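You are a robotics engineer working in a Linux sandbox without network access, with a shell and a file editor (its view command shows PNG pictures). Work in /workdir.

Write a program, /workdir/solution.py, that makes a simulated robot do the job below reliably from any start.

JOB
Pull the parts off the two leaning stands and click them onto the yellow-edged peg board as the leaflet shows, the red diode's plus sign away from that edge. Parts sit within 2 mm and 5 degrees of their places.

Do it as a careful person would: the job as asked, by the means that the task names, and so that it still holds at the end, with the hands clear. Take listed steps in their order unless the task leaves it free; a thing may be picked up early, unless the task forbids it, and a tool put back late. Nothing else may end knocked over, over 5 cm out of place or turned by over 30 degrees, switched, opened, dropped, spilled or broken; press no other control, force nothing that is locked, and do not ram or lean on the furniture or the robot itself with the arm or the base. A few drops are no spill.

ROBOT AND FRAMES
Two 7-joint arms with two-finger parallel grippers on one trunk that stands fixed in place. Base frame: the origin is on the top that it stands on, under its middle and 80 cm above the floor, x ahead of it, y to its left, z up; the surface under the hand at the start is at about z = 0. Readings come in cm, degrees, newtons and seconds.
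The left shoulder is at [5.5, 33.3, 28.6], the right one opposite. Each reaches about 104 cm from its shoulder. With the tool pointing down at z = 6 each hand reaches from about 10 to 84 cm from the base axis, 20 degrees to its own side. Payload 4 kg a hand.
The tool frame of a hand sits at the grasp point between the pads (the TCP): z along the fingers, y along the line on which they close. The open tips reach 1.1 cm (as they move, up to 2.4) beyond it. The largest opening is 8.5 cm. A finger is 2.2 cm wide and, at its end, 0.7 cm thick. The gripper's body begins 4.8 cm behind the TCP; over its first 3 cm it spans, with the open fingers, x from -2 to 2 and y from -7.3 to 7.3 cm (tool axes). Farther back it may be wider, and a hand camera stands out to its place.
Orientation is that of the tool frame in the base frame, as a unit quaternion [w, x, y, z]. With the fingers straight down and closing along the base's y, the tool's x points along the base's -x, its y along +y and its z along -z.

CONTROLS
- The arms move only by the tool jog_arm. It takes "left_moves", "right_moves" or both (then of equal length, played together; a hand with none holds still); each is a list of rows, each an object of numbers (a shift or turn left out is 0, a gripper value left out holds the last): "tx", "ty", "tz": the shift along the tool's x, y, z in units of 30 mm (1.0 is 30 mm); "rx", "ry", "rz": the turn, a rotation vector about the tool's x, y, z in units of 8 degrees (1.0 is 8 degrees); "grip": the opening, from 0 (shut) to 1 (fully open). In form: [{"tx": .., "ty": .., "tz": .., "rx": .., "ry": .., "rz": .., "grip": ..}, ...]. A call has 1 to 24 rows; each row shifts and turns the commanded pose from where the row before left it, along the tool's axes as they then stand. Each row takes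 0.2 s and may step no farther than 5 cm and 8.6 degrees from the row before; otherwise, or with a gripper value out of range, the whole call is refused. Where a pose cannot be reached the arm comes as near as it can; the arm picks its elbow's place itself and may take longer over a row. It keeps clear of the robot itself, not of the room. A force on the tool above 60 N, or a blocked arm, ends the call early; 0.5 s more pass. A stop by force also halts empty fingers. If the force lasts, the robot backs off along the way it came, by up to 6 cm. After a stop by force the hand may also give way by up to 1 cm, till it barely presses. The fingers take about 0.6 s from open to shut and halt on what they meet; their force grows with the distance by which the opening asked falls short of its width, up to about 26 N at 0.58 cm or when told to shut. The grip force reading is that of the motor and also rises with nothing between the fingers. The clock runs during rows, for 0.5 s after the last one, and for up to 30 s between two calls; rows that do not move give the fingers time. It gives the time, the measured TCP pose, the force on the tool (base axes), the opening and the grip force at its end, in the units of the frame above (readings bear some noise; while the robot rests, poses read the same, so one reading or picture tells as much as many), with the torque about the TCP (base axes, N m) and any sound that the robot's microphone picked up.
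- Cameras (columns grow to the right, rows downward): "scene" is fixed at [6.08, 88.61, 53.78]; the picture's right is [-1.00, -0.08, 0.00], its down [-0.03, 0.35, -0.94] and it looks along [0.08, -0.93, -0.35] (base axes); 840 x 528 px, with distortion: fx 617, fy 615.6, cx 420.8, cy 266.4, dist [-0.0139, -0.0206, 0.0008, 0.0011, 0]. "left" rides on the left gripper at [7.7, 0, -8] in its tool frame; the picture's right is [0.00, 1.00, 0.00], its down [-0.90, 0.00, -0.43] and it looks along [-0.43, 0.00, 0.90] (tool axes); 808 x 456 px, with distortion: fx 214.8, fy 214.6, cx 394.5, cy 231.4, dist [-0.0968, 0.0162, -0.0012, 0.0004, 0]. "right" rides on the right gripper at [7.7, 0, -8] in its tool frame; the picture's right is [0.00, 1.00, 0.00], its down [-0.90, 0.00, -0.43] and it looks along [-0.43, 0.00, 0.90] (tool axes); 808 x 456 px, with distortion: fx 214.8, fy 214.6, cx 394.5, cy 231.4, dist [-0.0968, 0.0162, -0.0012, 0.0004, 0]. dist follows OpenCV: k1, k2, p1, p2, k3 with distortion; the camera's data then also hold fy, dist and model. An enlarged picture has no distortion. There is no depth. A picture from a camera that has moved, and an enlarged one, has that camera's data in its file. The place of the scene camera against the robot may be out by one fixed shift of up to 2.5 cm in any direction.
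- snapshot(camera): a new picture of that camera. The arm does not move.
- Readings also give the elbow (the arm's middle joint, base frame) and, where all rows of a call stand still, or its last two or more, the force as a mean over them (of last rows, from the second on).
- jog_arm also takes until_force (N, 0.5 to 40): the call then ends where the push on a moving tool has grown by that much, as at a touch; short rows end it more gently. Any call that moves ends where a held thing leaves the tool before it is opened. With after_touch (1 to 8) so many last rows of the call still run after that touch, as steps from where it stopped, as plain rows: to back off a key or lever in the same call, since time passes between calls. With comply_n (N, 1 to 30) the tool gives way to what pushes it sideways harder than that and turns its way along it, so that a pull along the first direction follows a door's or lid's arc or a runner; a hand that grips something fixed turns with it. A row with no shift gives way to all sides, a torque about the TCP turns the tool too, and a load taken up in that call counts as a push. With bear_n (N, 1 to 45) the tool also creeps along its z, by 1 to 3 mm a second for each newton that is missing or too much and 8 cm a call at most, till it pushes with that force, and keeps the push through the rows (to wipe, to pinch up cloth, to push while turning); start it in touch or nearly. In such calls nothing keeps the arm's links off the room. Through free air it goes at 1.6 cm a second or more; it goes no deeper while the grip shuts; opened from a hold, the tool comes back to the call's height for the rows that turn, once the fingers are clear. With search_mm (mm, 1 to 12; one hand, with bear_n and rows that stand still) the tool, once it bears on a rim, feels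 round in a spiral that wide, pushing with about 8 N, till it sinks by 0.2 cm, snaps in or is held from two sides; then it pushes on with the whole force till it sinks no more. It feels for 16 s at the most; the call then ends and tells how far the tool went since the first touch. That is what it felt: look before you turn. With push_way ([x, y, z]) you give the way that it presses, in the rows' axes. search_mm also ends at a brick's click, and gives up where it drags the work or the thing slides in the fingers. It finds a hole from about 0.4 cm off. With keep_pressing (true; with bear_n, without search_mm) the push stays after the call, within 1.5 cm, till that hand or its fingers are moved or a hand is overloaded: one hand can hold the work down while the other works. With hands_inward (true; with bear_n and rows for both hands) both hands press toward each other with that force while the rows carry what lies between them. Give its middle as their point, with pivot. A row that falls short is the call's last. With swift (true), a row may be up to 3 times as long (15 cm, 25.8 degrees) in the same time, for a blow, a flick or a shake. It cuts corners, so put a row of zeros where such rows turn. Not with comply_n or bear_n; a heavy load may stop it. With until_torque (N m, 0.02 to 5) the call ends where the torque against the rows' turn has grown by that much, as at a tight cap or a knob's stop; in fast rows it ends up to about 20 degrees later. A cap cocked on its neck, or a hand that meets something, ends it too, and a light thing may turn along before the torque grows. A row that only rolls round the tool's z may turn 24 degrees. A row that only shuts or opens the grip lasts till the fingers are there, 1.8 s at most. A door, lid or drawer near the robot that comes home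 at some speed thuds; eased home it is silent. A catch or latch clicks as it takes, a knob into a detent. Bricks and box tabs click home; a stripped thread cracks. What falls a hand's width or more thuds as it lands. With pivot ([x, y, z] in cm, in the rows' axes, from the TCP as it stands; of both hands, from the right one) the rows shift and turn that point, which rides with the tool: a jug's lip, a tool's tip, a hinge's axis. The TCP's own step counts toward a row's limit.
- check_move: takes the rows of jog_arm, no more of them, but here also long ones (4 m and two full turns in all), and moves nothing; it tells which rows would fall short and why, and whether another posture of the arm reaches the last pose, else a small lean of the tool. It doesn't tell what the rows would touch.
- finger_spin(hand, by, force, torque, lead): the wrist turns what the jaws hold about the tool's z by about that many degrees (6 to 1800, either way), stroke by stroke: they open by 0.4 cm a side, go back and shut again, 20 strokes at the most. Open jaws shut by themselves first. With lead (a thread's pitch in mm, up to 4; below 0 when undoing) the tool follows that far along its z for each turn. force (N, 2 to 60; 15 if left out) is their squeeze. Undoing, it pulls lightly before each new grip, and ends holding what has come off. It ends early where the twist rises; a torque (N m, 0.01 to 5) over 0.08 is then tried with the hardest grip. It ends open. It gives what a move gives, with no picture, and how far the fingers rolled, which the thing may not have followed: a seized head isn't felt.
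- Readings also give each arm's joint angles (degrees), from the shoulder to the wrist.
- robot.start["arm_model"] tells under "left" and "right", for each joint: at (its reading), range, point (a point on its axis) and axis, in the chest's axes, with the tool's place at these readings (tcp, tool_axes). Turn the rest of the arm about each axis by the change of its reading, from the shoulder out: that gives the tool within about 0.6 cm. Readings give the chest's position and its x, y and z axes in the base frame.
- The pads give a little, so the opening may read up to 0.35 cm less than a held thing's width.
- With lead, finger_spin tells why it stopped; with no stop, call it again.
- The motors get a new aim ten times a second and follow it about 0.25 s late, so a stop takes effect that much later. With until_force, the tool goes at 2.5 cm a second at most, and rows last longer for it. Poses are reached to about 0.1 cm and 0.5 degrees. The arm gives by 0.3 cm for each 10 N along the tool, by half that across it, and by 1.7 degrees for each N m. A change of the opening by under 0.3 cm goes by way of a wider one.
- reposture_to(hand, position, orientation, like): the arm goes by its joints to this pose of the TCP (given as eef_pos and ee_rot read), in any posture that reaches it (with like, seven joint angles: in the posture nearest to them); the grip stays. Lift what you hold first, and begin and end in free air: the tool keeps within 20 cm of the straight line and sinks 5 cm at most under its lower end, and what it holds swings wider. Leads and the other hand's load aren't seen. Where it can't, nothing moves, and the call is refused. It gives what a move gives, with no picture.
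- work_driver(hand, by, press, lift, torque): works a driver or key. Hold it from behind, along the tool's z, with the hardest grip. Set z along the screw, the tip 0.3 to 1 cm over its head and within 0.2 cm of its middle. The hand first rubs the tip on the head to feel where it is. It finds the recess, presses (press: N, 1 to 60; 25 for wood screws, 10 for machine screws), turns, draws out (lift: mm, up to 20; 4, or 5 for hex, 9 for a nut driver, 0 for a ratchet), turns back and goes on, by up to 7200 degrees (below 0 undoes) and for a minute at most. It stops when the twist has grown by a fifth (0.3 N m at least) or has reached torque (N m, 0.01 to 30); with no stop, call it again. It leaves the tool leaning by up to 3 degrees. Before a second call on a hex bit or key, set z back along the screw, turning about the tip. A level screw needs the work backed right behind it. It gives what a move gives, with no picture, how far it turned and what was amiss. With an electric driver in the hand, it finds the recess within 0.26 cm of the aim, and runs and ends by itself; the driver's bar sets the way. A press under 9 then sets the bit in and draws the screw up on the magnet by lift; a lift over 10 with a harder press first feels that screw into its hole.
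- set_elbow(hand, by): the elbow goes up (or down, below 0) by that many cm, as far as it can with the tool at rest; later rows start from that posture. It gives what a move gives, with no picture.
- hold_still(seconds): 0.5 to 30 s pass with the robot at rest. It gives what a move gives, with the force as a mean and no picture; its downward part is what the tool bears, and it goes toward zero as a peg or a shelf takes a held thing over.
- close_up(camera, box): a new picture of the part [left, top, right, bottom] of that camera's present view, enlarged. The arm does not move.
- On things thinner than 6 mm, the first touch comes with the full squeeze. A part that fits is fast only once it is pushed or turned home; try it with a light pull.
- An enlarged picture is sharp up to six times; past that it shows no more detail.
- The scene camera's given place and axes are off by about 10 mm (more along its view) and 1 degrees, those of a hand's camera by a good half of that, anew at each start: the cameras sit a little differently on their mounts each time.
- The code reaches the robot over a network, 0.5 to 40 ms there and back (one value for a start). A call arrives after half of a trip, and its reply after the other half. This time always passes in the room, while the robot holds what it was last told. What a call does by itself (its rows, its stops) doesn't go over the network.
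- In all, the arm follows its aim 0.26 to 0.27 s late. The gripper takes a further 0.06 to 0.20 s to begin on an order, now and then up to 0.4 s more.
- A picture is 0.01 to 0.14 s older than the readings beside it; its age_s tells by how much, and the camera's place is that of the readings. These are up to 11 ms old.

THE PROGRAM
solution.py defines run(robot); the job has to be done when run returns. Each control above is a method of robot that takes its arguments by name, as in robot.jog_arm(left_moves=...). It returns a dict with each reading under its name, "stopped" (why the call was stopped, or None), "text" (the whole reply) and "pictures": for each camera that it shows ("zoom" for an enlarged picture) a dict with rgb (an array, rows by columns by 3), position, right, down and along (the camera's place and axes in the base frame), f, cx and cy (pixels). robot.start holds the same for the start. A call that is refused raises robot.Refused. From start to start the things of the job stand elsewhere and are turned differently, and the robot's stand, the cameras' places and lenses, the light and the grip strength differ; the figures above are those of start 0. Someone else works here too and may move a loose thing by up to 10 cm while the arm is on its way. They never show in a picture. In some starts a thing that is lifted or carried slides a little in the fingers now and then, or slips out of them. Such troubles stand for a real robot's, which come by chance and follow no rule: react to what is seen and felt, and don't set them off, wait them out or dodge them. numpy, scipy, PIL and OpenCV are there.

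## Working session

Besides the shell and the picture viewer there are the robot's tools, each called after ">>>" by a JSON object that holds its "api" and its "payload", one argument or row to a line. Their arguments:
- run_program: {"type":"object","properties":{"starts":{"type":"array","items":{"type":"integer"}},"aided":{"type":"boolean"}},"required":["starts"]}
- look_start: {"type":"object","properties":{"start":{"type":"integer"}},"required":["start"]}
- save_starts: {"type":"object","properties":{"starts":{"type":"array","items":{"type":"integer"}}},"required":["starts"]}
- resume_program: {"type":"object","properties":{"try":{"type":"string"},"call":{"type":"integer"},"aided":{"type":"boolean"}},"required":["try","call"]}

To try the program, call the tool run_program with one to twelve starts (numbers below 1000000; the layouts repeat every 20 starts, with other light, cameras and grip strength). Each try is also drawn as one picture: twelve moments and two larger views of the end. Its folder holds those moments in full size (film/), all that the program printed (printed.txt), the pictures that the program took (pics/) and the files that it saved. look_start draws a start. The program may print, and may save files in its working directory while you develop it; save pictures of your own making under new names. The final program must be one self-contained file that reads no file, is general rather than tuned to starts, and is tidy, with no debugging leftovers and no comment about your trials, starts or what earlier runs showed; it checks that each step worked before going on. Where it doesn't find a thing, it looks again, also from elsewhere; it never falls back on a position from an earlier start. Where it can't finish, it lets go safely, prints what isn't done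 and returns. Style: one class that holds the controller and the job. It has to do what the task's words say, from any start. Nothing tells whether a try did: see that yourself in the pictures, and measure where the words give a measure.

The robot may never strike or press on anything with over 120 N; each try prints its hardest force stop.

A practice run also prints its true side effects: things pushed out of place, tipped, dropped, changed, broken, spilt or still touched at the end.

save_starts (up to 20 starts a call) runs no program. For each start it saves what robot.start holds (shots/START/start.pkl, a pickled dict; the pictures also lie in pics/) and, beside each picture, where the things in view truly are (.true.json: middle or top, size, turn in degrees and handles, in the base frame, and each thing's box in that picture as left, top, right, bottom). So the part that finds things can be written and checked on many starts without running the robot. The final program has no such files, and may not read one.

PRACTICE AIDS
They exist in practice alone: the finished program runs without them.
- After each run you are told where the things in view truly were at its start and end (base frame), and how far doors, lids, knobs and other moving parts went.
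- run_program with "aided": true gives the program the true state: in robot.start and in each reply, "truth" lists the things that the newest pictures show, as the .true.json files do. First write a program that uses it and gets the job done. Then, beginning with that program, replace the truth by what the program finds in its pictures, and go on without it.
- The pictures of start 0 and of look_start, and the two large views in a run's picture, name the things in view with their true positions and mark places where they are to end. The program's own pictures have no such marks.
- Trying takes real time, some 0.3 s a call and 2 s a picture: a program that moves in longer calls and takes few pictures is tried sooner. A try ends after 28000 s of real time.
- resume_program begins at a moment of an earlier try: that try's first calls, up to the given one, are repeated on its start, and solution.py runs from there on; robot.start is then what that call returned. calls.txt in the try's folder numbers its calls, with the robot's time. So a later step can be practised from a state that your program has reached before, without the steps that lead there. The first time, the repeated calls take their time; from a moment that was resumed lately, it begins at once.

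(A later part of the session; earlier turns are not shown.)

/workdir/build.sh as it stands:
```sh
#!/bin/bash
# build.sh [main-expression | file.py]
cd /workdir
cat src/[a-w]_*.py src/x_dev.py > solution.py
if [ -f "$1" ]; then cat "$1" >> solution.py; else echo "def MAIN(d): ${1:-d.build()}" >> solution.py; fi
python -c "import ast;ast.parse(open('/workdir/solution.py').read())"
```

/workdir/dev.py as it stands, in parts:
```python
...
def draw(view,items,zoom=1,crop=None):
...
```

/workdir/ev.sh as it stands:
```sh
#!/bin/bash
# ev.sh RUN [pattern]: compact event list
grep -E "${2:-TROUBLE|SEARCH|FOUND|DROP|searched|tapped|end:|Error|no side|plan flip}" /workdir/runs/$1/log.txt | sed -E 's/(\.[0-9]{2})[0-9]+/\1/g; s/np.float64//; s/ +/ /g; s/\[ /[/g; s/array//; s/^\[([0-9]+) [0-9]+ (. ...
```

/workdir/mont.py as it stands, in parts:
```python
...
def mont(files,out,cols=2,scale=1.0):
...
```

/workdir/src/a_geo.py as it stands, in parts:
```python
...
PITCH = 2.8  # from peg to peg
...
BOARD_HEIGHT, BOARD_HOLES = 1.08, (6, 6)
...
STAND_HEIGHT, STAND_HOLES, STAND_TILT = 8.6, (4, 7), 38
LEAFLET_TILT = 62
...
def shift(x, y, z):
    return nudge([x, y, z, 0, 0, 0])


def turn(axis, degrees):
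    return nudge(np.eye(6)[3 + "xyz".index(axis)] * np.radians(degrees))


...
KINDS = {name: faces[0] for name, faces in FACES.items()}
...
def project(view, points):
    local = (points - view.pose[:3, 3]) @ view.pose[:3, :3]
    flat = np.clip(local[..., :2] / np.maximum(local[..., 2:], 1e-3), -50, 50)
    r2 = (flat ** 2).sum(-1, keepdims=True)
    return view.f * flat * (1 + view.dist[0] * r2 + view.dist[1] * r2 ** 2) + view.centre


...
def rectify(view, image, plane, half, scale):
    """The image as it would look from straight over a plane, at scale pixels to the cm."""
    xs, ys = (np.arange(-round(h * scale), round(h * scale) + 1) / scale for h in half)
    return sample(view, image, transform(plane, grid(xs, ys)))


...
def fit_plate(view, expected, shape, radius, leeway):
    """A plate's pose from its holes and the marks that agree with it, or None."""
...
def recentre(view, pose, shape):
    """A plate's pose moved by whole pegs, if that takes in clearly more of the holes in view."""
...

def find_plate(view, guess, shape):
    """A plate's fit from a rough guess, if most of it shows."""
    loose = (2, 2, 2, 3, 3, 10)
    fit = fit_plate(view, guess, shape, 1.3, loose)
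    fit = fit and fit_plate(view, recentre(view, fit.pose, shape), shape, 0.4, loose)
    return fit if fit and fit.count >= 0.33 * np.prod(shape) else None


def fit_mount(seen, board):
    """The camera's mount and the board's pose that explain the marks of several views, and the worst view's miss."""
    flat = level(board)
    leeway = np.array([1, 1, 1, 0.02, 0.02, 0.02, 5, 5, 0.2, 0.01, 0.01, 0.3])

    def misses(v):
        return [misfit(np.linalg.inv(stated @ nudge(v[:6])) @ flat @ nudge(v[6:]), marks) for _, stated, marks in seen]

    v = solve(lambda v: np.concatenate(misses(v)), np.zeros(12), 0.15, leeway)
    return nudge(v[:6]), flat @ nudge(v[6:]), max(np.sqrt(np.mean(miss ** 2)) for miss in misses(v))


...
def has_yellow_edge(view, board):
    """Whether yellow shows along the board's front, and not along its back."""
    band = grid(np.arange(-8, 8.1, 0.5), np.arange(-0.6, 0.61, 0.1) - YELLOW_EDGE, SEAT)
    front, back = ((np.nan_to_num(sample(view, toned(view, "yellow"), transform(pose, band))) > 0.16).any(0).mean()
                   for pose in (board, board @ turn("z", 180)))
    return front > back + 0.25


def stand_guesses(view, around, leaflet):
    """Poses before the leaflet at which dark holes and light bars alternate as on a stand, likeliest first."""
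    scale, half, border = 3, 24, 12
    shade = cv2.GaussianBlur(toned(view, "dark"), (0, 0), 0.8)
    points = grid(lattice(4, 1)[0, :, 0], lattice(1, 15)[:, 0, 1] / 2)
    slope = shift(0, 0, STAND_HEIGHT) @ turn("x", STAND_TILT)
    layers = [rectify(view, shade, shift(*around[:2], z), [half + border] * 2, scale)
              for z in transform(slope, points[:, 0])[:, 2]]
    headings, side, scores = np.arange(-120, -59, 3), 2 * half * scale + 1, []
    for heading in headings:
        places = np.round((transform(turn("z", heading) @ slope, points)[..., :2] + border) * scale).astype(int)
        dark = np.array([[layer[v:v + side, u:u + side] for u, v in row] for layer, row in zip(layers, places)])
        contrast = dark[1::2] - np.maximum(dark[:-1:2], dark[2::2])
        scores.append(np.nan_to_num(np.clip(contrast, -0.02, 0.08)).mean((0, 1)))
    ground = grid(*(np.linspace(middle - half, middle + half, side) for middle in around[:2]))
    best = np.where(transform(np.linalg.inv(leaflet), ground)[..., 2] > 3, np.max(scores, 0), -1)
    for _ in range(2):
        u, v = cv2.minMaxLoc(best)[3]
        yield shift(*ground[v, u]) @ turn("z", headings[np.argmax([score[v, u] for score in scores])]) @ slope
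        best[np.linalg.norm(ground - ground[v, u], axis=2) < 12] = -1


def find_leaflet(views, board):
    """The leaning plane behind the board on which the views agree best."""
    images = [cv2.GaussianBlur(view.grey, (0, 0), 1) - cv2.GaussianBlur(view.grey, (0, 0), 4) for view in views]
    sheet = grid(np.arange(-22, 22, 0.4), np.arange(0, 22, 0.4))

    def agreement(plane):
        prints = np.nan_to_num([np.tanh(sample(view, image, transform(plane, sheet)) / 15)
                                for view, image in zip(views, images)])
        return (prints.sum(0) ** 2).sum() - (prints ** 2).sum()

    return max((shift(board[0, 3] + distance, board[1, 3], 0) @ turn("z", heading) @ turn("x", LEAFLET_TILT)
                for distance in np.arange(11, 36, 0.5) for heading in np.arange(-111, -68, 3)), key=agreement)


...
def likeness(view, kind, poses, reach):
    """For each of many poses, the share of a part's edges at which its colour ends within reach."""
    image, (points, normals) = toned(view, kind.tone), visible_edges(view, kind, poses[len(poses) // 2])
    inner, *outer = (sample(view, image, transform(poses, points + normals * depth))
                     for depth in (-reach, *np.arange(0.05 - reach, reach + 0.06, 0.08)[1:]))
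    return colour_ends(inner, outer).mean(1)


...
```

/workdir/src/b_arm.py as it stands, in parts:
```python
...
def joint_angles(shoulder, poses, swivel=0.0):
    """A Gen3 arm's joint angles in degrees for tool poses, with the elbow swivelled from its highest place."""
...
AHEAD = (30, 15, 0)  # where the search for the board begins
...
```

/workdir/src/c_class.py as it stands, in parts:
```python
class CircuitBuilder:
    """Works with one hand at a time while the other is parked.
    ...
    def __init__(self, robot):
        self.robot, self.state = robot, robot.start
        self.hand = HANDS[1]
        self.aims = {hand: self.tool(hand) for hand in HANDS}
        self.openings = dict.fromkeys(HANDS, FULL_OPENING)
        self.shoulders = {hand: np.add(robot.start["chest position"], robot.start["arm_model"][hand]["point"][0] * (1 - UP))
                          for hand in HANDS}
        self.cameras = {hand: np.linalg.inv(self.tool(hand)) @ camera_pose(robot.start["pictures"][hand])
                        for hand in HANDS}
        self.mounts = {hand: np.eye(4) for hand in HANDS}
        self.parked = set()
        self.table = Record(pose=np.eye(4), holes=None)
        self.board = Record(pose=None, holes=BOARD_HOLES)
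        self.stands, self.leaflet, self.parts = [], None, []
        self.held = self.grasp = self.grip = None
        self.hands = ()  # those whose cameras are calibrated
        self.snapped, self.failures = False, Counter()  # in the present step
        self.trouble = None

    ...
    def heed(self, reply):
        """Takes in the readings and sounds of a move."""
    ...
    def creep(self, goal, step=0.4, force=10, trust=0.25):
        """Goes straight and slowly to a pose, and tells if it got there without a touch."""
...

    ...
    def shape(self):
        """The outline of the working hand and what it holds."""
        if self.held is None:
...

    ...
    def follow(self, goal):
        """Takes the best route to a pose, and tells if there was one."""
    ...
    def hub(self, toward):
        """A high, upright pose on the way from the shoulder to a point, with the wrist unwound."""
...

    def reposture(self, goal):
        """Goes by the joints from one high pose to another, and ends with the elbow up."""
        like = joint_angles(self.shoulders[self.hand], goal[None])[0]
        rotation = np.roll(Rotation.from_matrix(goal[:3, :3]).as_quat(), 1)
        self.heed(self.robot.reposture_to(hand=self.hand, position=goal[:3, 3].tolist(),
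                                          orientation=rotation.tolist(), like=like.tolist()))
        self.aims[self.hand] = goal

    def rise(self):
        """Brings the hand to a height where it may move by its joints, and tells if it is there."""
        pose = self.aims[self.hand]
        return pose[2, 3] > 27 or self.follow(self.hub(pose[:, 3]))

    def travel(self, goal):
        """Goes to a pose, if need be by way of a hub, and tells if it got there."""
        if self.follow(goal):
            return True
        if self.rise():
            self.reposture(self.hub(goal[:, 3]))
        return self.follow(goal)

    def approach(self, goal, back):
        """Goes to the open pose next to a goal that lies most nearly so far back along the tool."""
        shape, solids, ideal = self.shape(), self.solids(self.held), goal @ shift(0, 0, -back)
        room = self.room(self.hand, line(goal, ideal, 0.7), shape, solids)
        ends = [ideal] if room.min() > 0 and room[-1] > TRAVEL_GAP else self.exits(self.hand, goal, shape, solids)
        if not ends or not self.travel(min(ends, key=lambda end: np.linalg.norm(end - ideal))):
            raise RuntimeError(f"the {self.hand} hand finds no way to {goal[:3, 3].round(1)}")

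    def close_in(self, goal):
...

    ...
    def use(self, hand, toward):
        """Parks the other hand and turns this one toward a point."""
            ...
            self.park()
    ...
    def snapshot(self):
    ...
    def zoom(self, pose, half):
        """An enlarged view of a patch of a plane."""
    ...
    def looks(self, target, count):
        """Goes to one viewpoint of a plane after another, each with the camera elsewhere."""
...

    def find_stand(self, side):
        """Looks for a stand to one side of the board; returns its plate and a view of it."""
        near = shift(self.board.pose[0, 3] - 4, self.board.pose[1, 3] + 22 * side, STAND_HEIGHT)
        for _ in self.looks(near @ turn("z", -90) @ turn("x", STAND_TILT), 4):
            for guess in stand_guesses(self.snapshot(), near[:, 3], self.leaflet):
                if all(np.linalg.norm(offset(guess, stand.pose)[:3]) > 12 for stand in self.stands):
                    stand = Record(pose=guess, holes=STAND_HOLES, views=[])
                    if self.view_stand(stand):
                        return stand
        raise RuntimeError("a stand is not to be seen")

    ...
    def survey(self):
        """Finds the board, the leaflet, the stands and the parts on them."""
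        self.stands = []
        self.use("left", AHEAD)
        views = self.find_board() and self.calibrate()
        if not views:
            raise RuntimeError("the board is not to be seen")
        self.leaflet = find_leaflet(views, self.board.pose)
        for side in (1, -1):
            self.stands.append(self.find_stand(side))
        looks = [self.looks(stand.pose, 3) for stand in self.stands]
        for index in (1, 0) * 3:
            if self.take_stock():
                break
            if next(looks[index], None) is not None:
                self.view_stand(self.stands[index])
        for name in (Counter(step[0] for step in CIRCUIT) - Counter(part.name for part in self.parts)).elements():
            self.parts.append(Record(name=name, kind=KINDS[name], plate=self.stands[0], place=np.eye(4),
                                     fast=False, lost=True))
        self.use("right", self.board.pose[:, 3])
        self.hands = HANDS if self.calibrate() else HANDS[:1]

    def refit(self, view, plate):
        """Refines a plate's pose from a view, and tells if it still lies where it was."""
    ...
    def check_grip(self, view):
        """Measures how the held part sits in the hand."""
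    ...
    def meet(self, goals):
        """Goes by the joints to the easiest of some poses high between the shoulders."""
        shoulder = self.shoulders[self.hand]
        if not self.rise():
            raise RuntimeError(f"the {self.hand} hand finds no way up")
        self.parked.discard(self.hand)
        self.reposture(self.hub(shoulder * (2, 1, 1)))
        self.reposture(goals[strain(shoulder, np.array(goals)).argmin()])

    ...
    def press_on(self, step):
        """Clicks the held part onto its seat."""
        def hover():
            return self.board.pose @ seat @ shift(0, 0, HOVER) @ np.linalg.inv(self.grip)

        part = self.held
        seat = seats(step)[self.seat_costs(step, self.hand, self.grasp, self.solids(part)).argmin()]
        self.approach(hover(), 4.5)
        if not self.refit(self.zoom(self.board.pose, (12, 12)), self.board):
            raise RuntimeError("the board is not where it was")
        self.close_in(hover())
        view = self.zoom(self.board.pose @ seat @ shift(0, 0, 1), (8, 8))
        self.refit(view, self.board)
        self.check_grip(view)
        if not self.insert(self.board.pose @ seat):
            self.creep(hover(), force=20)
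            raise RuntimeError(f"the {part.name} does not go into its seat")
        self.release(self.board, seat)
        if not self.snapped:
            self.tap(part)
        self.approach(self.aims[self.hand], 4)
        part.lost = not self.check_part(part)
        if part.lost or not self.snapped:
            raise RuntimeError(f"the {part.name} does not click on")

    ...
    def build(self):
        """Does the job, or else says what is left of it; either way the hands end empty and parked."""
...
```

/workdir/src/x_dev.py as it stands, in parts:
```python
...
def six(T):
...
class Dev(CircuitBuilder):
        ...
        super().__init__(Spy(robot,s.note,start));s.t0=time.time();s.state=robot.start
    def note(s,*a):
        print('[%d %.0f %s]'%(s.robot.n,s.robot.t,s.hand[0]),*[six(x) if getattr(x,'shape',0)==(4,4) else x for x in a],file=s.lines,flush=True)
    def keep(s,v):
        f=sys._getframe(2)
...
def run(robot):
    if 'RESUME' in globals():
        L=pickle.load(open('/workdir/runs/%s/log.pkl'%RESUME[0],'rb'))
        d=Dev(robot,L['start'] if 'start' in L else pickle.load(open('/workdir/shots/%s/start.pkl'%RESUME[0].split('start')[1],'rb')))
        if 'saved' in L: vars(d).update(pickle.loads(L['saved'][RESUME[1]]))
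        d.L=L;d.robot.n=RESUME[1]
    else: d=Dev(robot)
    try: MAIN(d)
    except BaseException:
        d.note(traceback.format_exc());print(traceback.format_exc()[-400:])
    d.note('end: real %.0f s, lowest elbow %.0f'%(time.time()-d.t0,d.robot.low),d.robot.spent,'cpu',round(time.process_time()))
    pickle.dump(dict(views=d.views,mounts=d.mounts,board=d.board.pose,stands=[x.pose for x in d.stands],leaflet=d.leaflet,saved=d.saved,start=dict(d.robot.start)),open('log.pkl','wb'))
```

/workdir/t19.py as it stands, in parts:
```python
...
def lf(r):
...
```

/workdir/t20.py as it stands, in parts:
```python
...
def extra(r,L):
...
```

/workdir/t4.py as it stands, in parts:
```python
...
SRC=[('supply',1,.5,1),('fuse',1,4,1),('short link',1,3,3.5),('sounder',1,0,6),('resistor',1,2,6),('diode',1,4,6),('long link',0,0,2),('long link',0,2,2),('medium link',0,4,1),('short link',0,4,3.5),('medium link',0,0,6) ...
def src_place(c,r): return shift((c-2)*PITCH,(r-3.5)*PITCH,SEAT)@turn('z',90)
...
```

View /workdir/v/a.png

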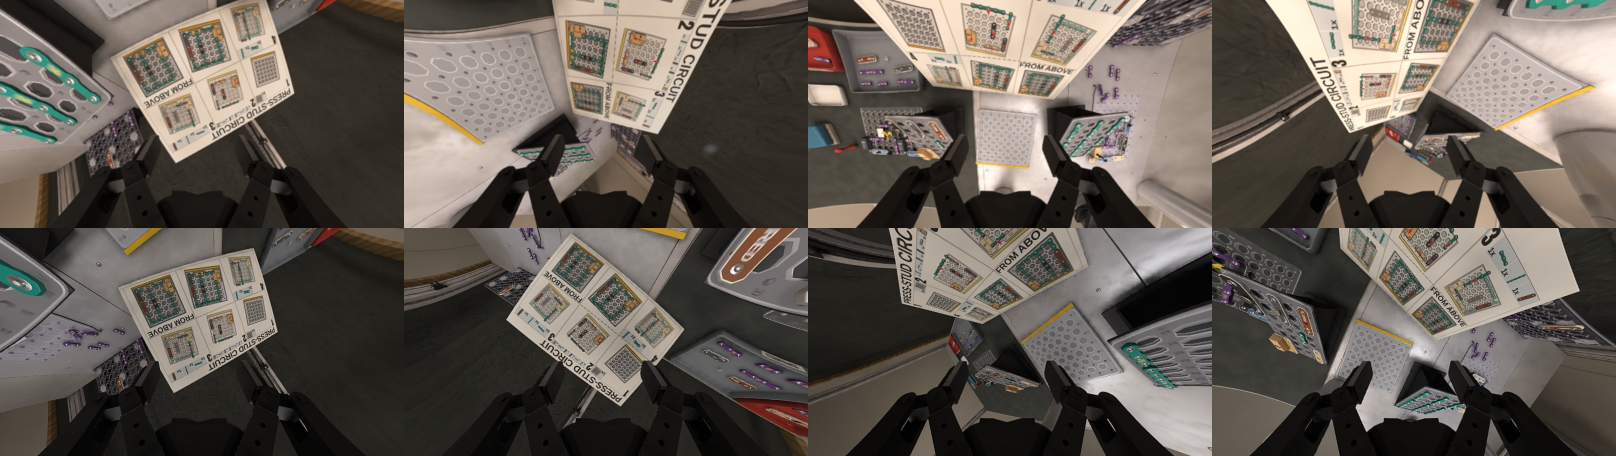

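```bash
cd /workdir; cat > t21.py <<'E'
from t20 import *
ims=[]
for f in sorted(glob.glob('lf/032*')):
    r=f[3:-4];L=lf(r);V,T=extra(r,L);v=V[0]
    im=np.nan_to_num(rectify(v,v.rgb.astype(np.float32),T@shift(-13,7,0),(7.5,7),18))[::-1,:,::-1].astype(np.uint8);ims.append(im)
mont(ims,'v/a.png',6,1)
for r in('030_start70','030_start74','031_start76','031_start78'):
    L=lf(r);print(r,[v.tag[:6]+str(v.n) for v in L['views'] if v.n<110])
E
python t21.py
```

```text
030_start70 ['find_b3', 'find_b4', 'find_b5', 'find_b6', 'calibr11', 'calibr12', 'calibr16', 'find_b17', 'find_b18', 'calibr23', 'calibr24', 'calibr29', 'find_b30', 'find_b31', 'calibr36', 'calibr37', 'calibr42', 'find_b43', 'find_b44', 'calibr49', 'calibr50', 'calibr55', 'calibr56', 'calibr61', 'calibr62', 'calibr68', 'calibr69', 'find_s75', 'view_s76', 'find_s81', 'view_s82', 'calibr89', 'calibr90', 'calibr95', 'calibr96', 'calibr102', 'calibr103', 'calibr108', 'calibr109']
030_start74 ['find_b3', 'find_b4', 'calibr9', 'calibr10', 'calibr15', 'find_b16', 'find_b17', 'calibr22', 'calibr23', 'calibr29', 'find_b30', 'find_b31', 'find_b32', 'find_b33', 'calibr38', 'calibr39', 'calibr44', 'find_b45', 'find_b46', 'find_b47', 'find_b48', 'calibr52', 'calibr53', 'calibr58', 'calibr59', 'calibr65', 'calibr66', 'calibr71', 'calibr72', 'find_s79', 'view_s80', 'find_s86', 'view_s87', 'calibr94', 'calibr95', 'calibr100', 'calibr101', 'calibr107', 'calibr108']
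031_start76 ['find_b3', 'find_b4', 'find_b5', 'find_b6', 'calibr11', 'calibr12', 'calibr17', 'calibr18', 'calibr24', 'calibr25', 'calibr29', 'calibr30', 'find_s34', 'view_s35', 'find_s40', 'view_s41', 'view_s44', 'view_s49', 'calibr54', 'calibr55', 'calibr59', 'calibr60', 'calibr66', 'calibr67', 'calibr72', 'calibr73']
031_start78 ['find_b3', 'find_b4', 'calibr9', 'calibr10', 'calibr15', 'calibr16', 'calibr22', 'calibr23', 'calibr28', 'calibr29', 'find_s35', 'view_s36', 'find_s41', 'view_s42', 'calibr49', 'calibr50', 'calibr55', 'calibr56', 'calibr62', 'calibr63', 'calibr68', 'calibr69']
```

View /workdir/v/a.png

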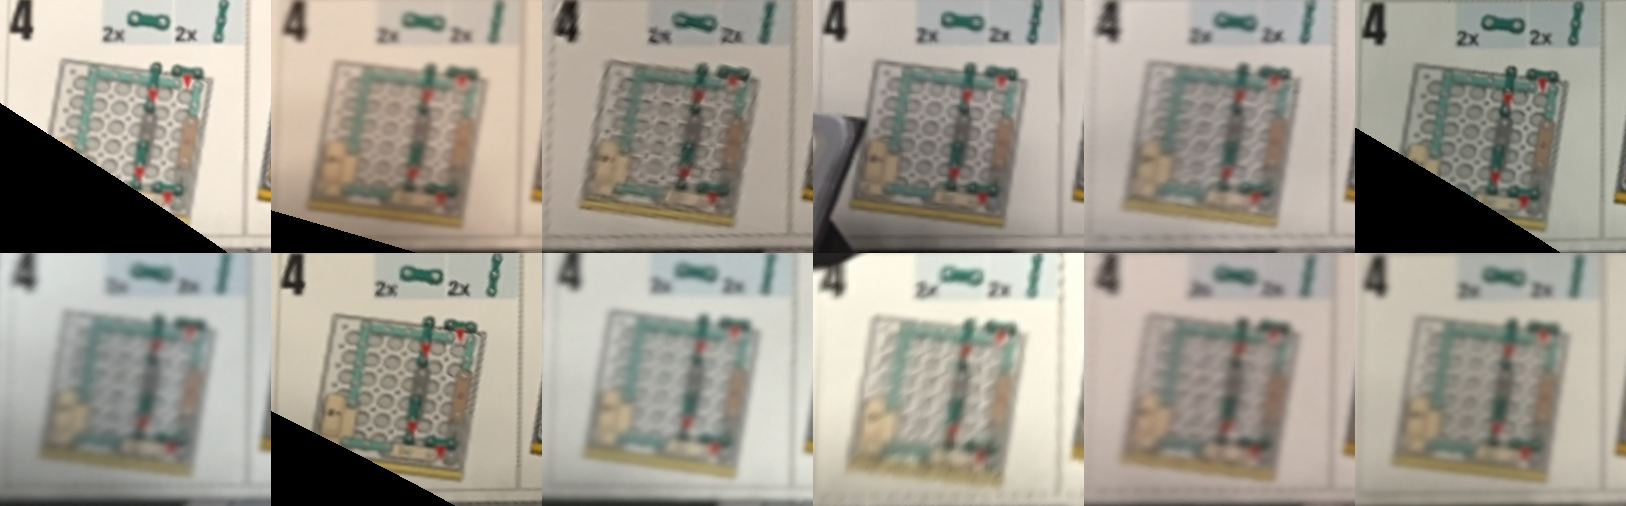

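```bash
cd /workdir; cat > t22.py <<'E'
from t19 import *
ims=[]
for r,ns in(('030_start70',(16,29,42)),('030_start74',(15,29,44))):
    L=lf(r);print(six(L['mounts']['left']))
    for v in L['views']:
        if v.n in ns and v.tag=='calibrate':
            f=find_plate(v,v.board,BOARD_HOLES)
            loose=(2,2,2,3,3,10);f0=fit_plate(v,v.board,BOARD_HOLES,1.3,loose)
            print(r,v.n,six(v.board)[:4],f and (f.count,has_yellow_edge(v,f.pose),six(f.pose)[:4]),f0 and f0.count)
            ims.append(cv2.resize(draw(v,[(BOARD_HOLES,v.board)]),(500,400)))
mont(ims,'v/a.png',3,1)
E
python t22.py
```

```text
[ 0.11 -0.84 -0.05 -0.36 -0.18 -0.06]
030_start70 16 [ 29.91   7.18   1.09 -91.13] None None
030_start70 29 [ 30.58   7.53   1.09 -91.14] None None
030_start70 42 [ 29.84   6.78   1.1  -91.12] None None
[ 0.54 -0.69  0.39  0.21  0.19 -0.07]
030_start74 15 [ 31.21  31.45   1.11 -90.38] None None
030_start74 29 [ 30.6   31.03   1.11 -90.38] None None
030_start74 44 [ 31.88  31.12   1.11 -90.37] None None
```

View /workdir/v/a.png

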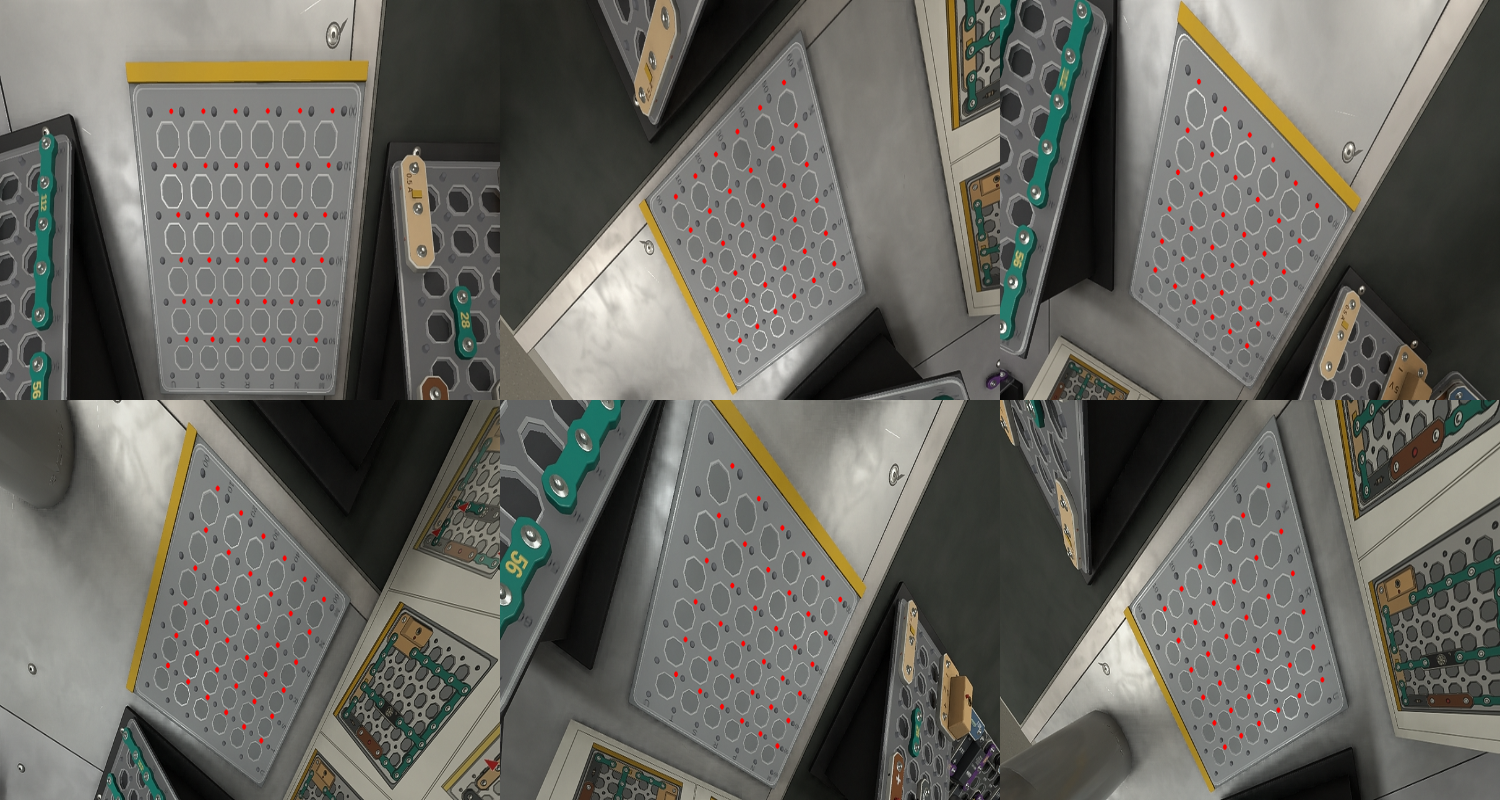

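```bash
cd /workdir; python - <<'E'
p='src/a_geo.py';s=open(p).read()
old=s[s.index("def find_plate("):s.index("def fit_mount(")]
s=s.replace(old,'''def find_plate(view, guess, shape):
    """A plate's fit from a rough guess, if most of it shows."""
    loose = (2, 2, 2, 3, 3, 10)
    for x, y in product((0, PITCH / 2), repeat=2):
        fit = fit_plate(view, guess @ shift(x, y, 0), shape, 1.3, loose)
        fit = fit and fit_plate(view, recentre(view, fit.pose, shape), shape, 0.4, loose)
        if fit and fit.count >= 0.33 * np.prod(shape):
            return fit
    return None


''')
s=s.replace("def find_leaflet(views, board):","def fit_leaflet(views, board):")
open(p,'w').write(s)
p='src/c_class.py';s=open(p).read()
old=s[s.index("    def rise(self):"):s.index("    def approach(")]
s=s.replace(old,'''    def rise(self):
        """Brings the hand to a height where it may move by its joints."""
        pose = self.aims[self.hand]
        if not (pose[2, 3] > 27 or self.follow(self.hub(pose[:, 3]))
                or self.creep(shift(0, 0, 32 - pose[2, 3]) @ pose, 1)):
            raise RuntimeError(f"the {self.hand} hand finds no way up")

    def travel(self, goal):
        """Goes to a pose, if need be by way of a hub, and tells if it got there."""
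        if self.follow(goal):
            return True
        self.rise()
        self.reposture(self.hub(goal[:, 3]))
        return self.follow(goal)

''')
s=s.replace('''            pose = self.aims[self.hand]
            if not (self.rise() or self.creep(shift(0, 0, 32 - pose[2, 3]) @ pose, 1)):
                raise RuntimeError(f"the {self.hand} hand finds no way up")
            self.reposture(self.hub(self.shoulders''','''            self.rise()
            self.reposture(self.hub(self.shoulders''')
s=s.replace('''        if not self.rise():
            raise RuntimeError(f"the {self.hand} hand finds no way up")
        self.parked.discard''','''        self.rise()
        self.parked.discard''')
s=s.replace('''    def find_stand(self, side):''','''    def find_leaflet(self, views):
        """Adds two views of the space behind the board to the given ones, and returns the leaflet's plane."""
        near = shift(self.board.pose[0, 3] + 19, self.board.pose[1, 3], 0) @ turn("z", -90) @ turn("x", LEAFLET_TILT)
        views = views + [self.snapshot() for _ in islice(self.looks(near @ shift(0, 9, 0), 5), 2)]
        return fit_leaflet(views, self.board.pose)

    def find_stand(self, side):''')
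s=s.replace("self.leaflet = find_leaflet(views, self.board.pose)","self.leaflet = self.find_leaflet(views)\n        self.note(\"LEAFLET\", self.leaflet)")
s=s.replace('''        self.stands = []
        self.use("left", AHEAD)''','''        self.stands, self.leaflet, self.parts = [], None, []
        self.use("left", AHEAD)''')
open(p,'w').write(s)
E
python t22.py; cat > t23.py <<'E'
from t19 import *
for f in sorted(glob.glob('lf/03[01]*')):
    r=f[3:-4];L=lf(r);o=Off=CircuitBuilder.__new__(CircuitBuilder)
    V=[v for v in L['views'] if v.tag=='view_stand']
    out=[]
    for v in V:
        S=min(L['stands'],key=lambda S:np.abs(project(v,S[None,:3,3])[0]-np.array(v.rgb.shape[1::-1])/2).max())
        f=find_plate(v,S,STAND_HOLES);si=int(S[1,3]>L['board'][1,3])
        if not f: out.append('nofit');continue
        sc=[max(likeness(v,KINDS[n],(f.pose@src_place(c,r_)@turn('z',h))[None],.2)[0] for h in(0,180,90,270)) for n,s_,c,r_ in SRC if s_==si]
        out.append('%d(%d): %s'%(si,f.count,np.round(sc,2)))
    print(r,*out)
E
python t23.py
```

```text
[ 0.11 -0.84 -0.05 -0.36 -0.18 -0.06]
030_start70 16 [ 29.91   7.18   1.09 -91.13] (np.int64(36), np.True_, array([ 31.36,   6.7 ,   1.1 , -91.16])) None
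030_start70 29 [ 30.58   7.53   1.09 -91.14] (np.int64(36), np.True_, array([ 30.17,   6.11,   1.11, -91.14])) None
030_start70 42 [ 29.84   6.78   1.1  -91.12] (np.int64(36), np.True_, array([ 31.23,   7.09,   1.17, -91.06])) None
[ 0.54 -0.69  0.39  0.21  0.19 -0.07]
030_start74 15 [ 31.21  31.45   1.11 -90.38] (np.int64(36), np.True_, array([ 30.95,  30.02,   1.13, -90.37])) None
030_start74 29 [ 30.6   31.03   1.11 -90.38] (np.int64(36), np.True_, array([ 31.96,  30.36,   1.01, -90.43])) None
030_start74 44 [ 31.88  31.12   1.11 -90.37] (np.int64(36), np.True_, array([ 30.58,  30.65,   1.27, -90.38])) None
030_start62 1(22): [1.   1.   0.98 1.   1.   1.  ] 0(28): [1.   1.   0.99 0.99 0.99 0.99 0.99]
030_start63 1(23): [1.   1.   0.97 0.98 1.   1.  ] 0(28): [1.   1.   0.99 0.97 0.98 0.95 0.96]
030_start65 1(22): [0.67 1.   0.97 0.99 1.   1.  ] 0(20): [0.59 0.6  0.33 0.97 0.98 0.97 0.98] 0(28): [0.9  0.9  0.81 0.98 0.98 0.97 0.98] 1(26): [1.   1.   0.97 1.   0.99 1.  ] 0(28): [1.   1.   0.97 0.94 0.98 0.97 0.98]
030_start66 1(20): [1.   1.   0.97 0.99 1.   1.  ] 0(28): [1.   1.   0.98 0.98 0.98 0.98 0.97]
030_start70 1(22): [1.   0.99 0.96 1.   1.   1.  ] 0(28): [1.   1.   0.99 0.98 0.99 0.98 0.98]
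030_start74 1(22): [1.   1.   0.98 0.99 1.   1.  ] 0(28): [1.   1.   0.99 0.99 0.98 0.99 0.99]
031_start75 1(23): [1.   0.99 0.98 1.   1.   1.  ] 0(28): [1.   1.   0.99 0.98 0.98 0.97 0.98]
031_start76 1(24): [0.95 0.81 0.98 1.   1.   1.  ] 0(28): [1.   1.   0.99 0.98 0.99 0.98 0.99] 0(28): [1.   1.   0.99 0.99 0.99 0.99 0.99] 1(22): [1.   1.   0.98 0.99 1.   1.  ]
031_start77 1(21): [1.   1.   0.97 0.99 1.   1.  ] 0(28): [1.   1.   0.99 0.98 0.86 0.83 0.84] 0(28): [1.   1.   0.99 0.98 0.98 0.98 0.99]
031_start78 1(20): [1.   1.   0.97 0.99 1.   1.  ] 0(28): [1.   1.   0.99 0.98 0.98 0.98 0.99]
031_start79 1(21): [1.   0.99 0.98 0.99 1.   1.  ] 0(23): [0.74 0.75 0.55 0.98 0.98 0.99 0.99] 0(28): [1.   1.   0.99 0.98 0.99 0.98 0.99]
031_start80 1(21): [0.99 1.   0.98 1.   0.99 1.  ] 0(28): [1.   1.   0.99 0.98 0.98 0.99 0.99]
```

```bash
cd /workdir; for s in 031_start76 031_start78 031_start79; do echo == $s; ./ev.sh $s 'TROUBLE|searched|tapped|Error|no side|handover 0.*None' 140 | tail -22; done; grep -E "TROUBLE" -B6 runs/031_start75/log.txt | grep -v CHECK | sed -n '9,18p' | sed -E 's/ +/ /g' | cut -c1-150
```

```text
== 031_start76
291r PRELUDE TROUBLE the right hand finds no way to [31.6 34.2 16.1]
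308r TROUBLE RuntimeError('the right hand finds no way to [31.6 34.2 16.1]')
325r TROUBLE RuntimeError('the right hand finds no way to [31.6 34.2 16.1]')
668r TROUBLE RuntimeError('the medium link has slipped out of the fingers')
1328r TROUBLE RuntimeError('the short link is not where it was')
1386l handover 0 [37.91 -0.56 40.23 177.76 -0.69 82.52] None 0
1527l handover 0 [38.11 -0.48 39.95 -0.54 0.44 -48.56] None 0
== 031_start78
96r searched [0.15 0.03 0.04 0.19 -1.47 -0.3 ] [1.0, -0.3, 0.8] True
120r PRELUDE TROUBLE the right hand finds no way to [21.8 22.4 7.7]
201r PRELUDE TROUBLE it found no way there; nothing moved
499r handover 0 [37.89 0.65 40.06 1.71 0.84 81.94] None 0
638l handover 0 [37.87 -0.41 40.19 179.26 -0.62 77.46] None 0
747r PRELUDE TROUBLE the diode has slipped out of the fingers
1140l handover 0 [37.86 -0.63 39.86 -1.26 -0.32 -85.4 ] None 0
1211l PRELUDE TROUBLE the short link has slipped out of the fingers
1288l handover 0 [37.89 -0.57 40.02 -1.4 -0.36 -87.31] None 0
== 031_start79
196l TROUBLE RuntimeError('the fuse has slipped out of the fingers')
262r searched [0.1 -0.03 0.03 1.35 0.18 -0.65] [0.5, 0.9, 0.8] True
368r handover 0 [38.08 0.32 40.04 -179.2 0.17 -88.34] None 0
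466r PRELUDE TROUBLE the long link has slipped out of the fingers
1273l handover 0 [37.99 -0.48 40.04 -1.09 0.34 -90.57] None 0
1404r TROUBLE RuntimeError('the short link has slipped out of the fingers')
1522r searched [0.03 -0.11 0.16 0.03 -0.68 -0.08] [0.0, -0.2, 0.1] True
[358 566 l] grip [-0.7 0.06 0.02 -0.19 -4.21 5.67] 0.47
[359 569 r] reposture [ 0 14 0 88 0 78 0] [ 0 14 -1 88 0 78 0]
[360 574 r] reposture [-14 22 0 130 -82 94 56] [-14 22 0 130 -82 94 56]
[361 574 r] handover 0 [ 38.01 0.4 39.99 177.47 -0.35 -90.15] 0.011643295504292439 -2.6883567044957077
[364 578 r] follow travel [ 34.98 -7.24 39.98 -2.53 0.35 -89.85] [-12 20 -2 134 -83 93 64] [-0.03 0.01 0.05]
[365 578 r] check sounder [-0.04 -0.25 0.06 -0.08 -0.89 -6.71] 0.33
[365 578 r] TROUBLE RuntimeError('the sounder is not where it was')
[368 587 r] reposture [-59 14 0 88 0 78 0] [-60 14 -1 88 0 78 0]
[368 587 l] PRELUDE TROUBLE the sounder is not where it was
--
```

```bash
cd /workdir; cat runs/02[6-9]*/log.txt | grep -E "\] refit" | awk '{print $5}' | sort | uniq -c; cat runs/02[6-9]*/log.txt runs/031*/log.txt | grep -E "\] grip" | awk '{print $NF}' | sort -n | awk '{a[NR]=$1} END{print NR, a[1],a[int(NR*.01)],a[int(NR*.05)],a[int(NR*.2)],a[int(NR*.5)]}';  cat runs/02[6-9]*/log.txt runs/031*/log.txt | grep -E "\] check " | awk '{print $NF}' | sort -n | awk '{a[NR]=$1} END{print NR, a[1],a[int(NR*.01)],a[int(NR*.05)],a[int(NR*.2)],a[int(NR*.5)]}'; cat runs/02[6-9]*/log.txt runs/031*/log.txt | grep TROUBLE | sed -E 's/^\[[^]]*\] //; s/RuntimeError\(.//; s/.\)$//; s/\[.*//; s/PRELUDE //; s/the (supply|fuse|sounder|resistor|long link|medium link|short link|diode)/the P/' | sort | uniq -c | sort -rn | head -20
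```

```text
      4 False
    163 True
372 0.23 0.33 0.55 0.78 0.93
700 0.0 0.58 0.73 0.92 0.98
     32 TROUBLE it found no way there; nothing moved
     30 TROUBLE the P has slipped out of the fingers
     28 TROUBLE no medium link can be brought to its seat
     14 TROUBLE no supply can be brought to its seat
     10 TROUBLE the right hand finds no way to 
      7 TROUBLE the fingers missed the P
      5 TROUBLE the P is not where it was
      4 TROUBLE the left hand cannot reach 
      3 TROUBLE the right hand cannot reach 
      3 TROUBLE the left hand finds no way to 
      3 TROUBLE the P does not go into its seat
      1 TROUBLE the right hand was stopped on its way: stopped in row 3 (right hand): the held thing left the tool; the commanded pose is now the measured one
      1 TROUBLE the right hand finds no way up
      1 TROUBLE the left hand finds no way up
      1 TROUBLE 
```

```bash
cd /workdir; grep -c "no way there" runs/0[23]*/log.txt | grep -v ":0"; for r in 031_start78 $(grep -l "no way there" runs/029*/log.txt | cut -d/ -f2); do echo == $r; grep -v CHECK runs/$r/log.txt | grep -m1 -B4 -A4 "no way there" | sed -E 's/ +/ /g' | cut -c1-150; done
```

```text
runs/029_start59/log.txt:31
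runs/031_start78/log.txt:1
== 031_start78
[189 225 r] follow close_in [ 34. 32.11 16.15 173.16 25.83 179.81] [ 92 67 57 38 154 -80 -70] [0.04 0. 0.06]
[193 229 r] at [-0.05 -0.04 0.07 0.14 -0.2 -0.01]
[194 230 r] closed 2.09 2.06 [-0.6, 0.4, 1.7]
[200 240 r] follow rise [ 22.21 4.68 32. 66.7 0. 180. ] [ 105 18 53 89 165 -81 -164] [ 0.02 0.11 -0.1 ]
[201 240 r] PRELUDE TROUBLE it found no way there; nothing moved
[203 242 r] follow travel [ 22.23 4.67 36.02 66.75 0.04 179.99] [ 115 23 73 83 158 -90 -156] [0. 0.01 0.06]
[205 242 r] plan ('sounder', 4, 3, 0, 90) 5 right (0, 0, 12) [ 36.16 31.86 13.06 -6.89 -37.83 0.22] 
[209 248 r] follow travel [ 33.27 2.59 10.28 177.13 -11.82 179.88] [ 63 39 27 96 151 -60 -26] [ 0.02 0.05 -0.01]
[212 251 r] follow close_in [ 32.38 2.63 5.94 177.11 -11.94 179.87] [ 62 43 24 99 149 -54 -25] [ 0.02 -0.02 -0.03]
== 029_start59
[483 981 r] PRELUDE TROUBLE the sounder is not where it was
[485 983 r] follow travel [ 38.02 -6.62 39.97 0. -0.04 -90. ] [ -55 78 -102 125 170 -18 174] [-0.05 0.06 0.06]
[487 983 r] plan ('sounder', 4, 3, 0, 90) 3 right (0, 0, 0) [ 37.66 -0.62 40.32 -0.29 -18.48 -90.56] 
[493 983 r] follow travel [ 31.89 3.56 10.19 175.89 -0.72 -179.22] False False
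[494 983 r] TROUBLE it found no way there; nothing moved
[496 988 r] follow travel [ 38.01 -10.61 39.96 0. -0.07 -90. ] [ -62 78 -102 124 170 -26 173] [-0.04 0.01 0.08]
[498 988 r] plan ('sounder', 4, 3, 0, 90) 43 right (0, 0, 0) [ 37.66 -0.62 40.32 -0.29 -18.48 -90.56] 
[504 988 r] follow travel [ 31.95 3.53 10.2 175.95 -0.93 -179.28] False False
[505 988 r] TROUBLE it found no way there; nothing moved
```

```bash
cd /workdir; python - <<'E'
p='src/c_class.py';s=open(p).read()
old=s[s.index("    def reposture(self, goal):"):s.index("    def rise(self):")]
s=s.replace(old,'''    def reposture(self, goal):
        """Goes by the joints from one high pose to another, and ends with the elbow up and the wrist unwound if it can."""
        rotation = np.roll(Rotation.from_matrix(goal[:3, :3]).as_quat(), 1)
        move = dict(hand=self.hand, position=goal[:3, 3].tolist(), orientation=rotation.tolist())
        try:
            reply = self.robot.reposture_to(**move, like=joint_angles(self.shoulders[self.hand], goal[None])[0].tolist())
        except self.robot.Refused:
            self.note("REFUSED posture")
            reply = self.robot.reposture_to(**move, like=list(self.state[self.hand + "_joint angles"]))
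        self.heed(reply)
        self.aims[self.hand] = goal

''')
old=s[s.index("        self.approach(hover(), 4.5)\n"):s.index("        self.check_grip(view)\n        if not self.insert")]
s=s.replace(old,'''        for _ in range(2):
            self.approach(hover(), 4.5)
            if not self.refit(self.zoom(self.board.pose, (12, 12)), self.board):
                raise RuntimeError("the board is not where it was")
            self.close_in(hover())
            view = self.zoom(self.board.pose @ seat @ shift(0, 0, 1), (8, 8))
            if self.refit(view, self.board):
                break
            self.note("REFIT failed")
''')
open(p,'w').write(s)
p='src/x_dev.py';s=open(p).read()
s=s.replace("pickle.dump(dict(views=d.views,","pickle.dump(dict(views=[v for v in d.views if v['n'] in getattr(d,'wanted',())],")
s=s.replace("    def note(s,*a):\n","    def note(s,*a):\n        if a[0] in('TROUBLE','REFIT failed'): s.wanted=getattr(s,'wanted',set())|set(range(s.robot.n-12,s.robot.n+6))\n")
open(p,'w').write(s)
E
cat > e8.py <<'E'
class Moved(Dev):
    def press_on(s,step):
        if not hasattr(s,'rng'): s.rng=np.random.default_rng(int(s.board.pose[0,3]*1000))
        if s.rng.uniform()<.15:
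            d=s.rng.uniform(-1,1,3)*(8,2.5,12)
            s.board.pose=shift(d[0],d[1],0)@s.board.pose@turn('z',d[2]);s.note('DROP board belief',d)
        super().press_on(step)
def MAIN(d):
    d.__class__=Moved
    d.build()
E
./build.sh e8.py
```

```text
(no output)
```

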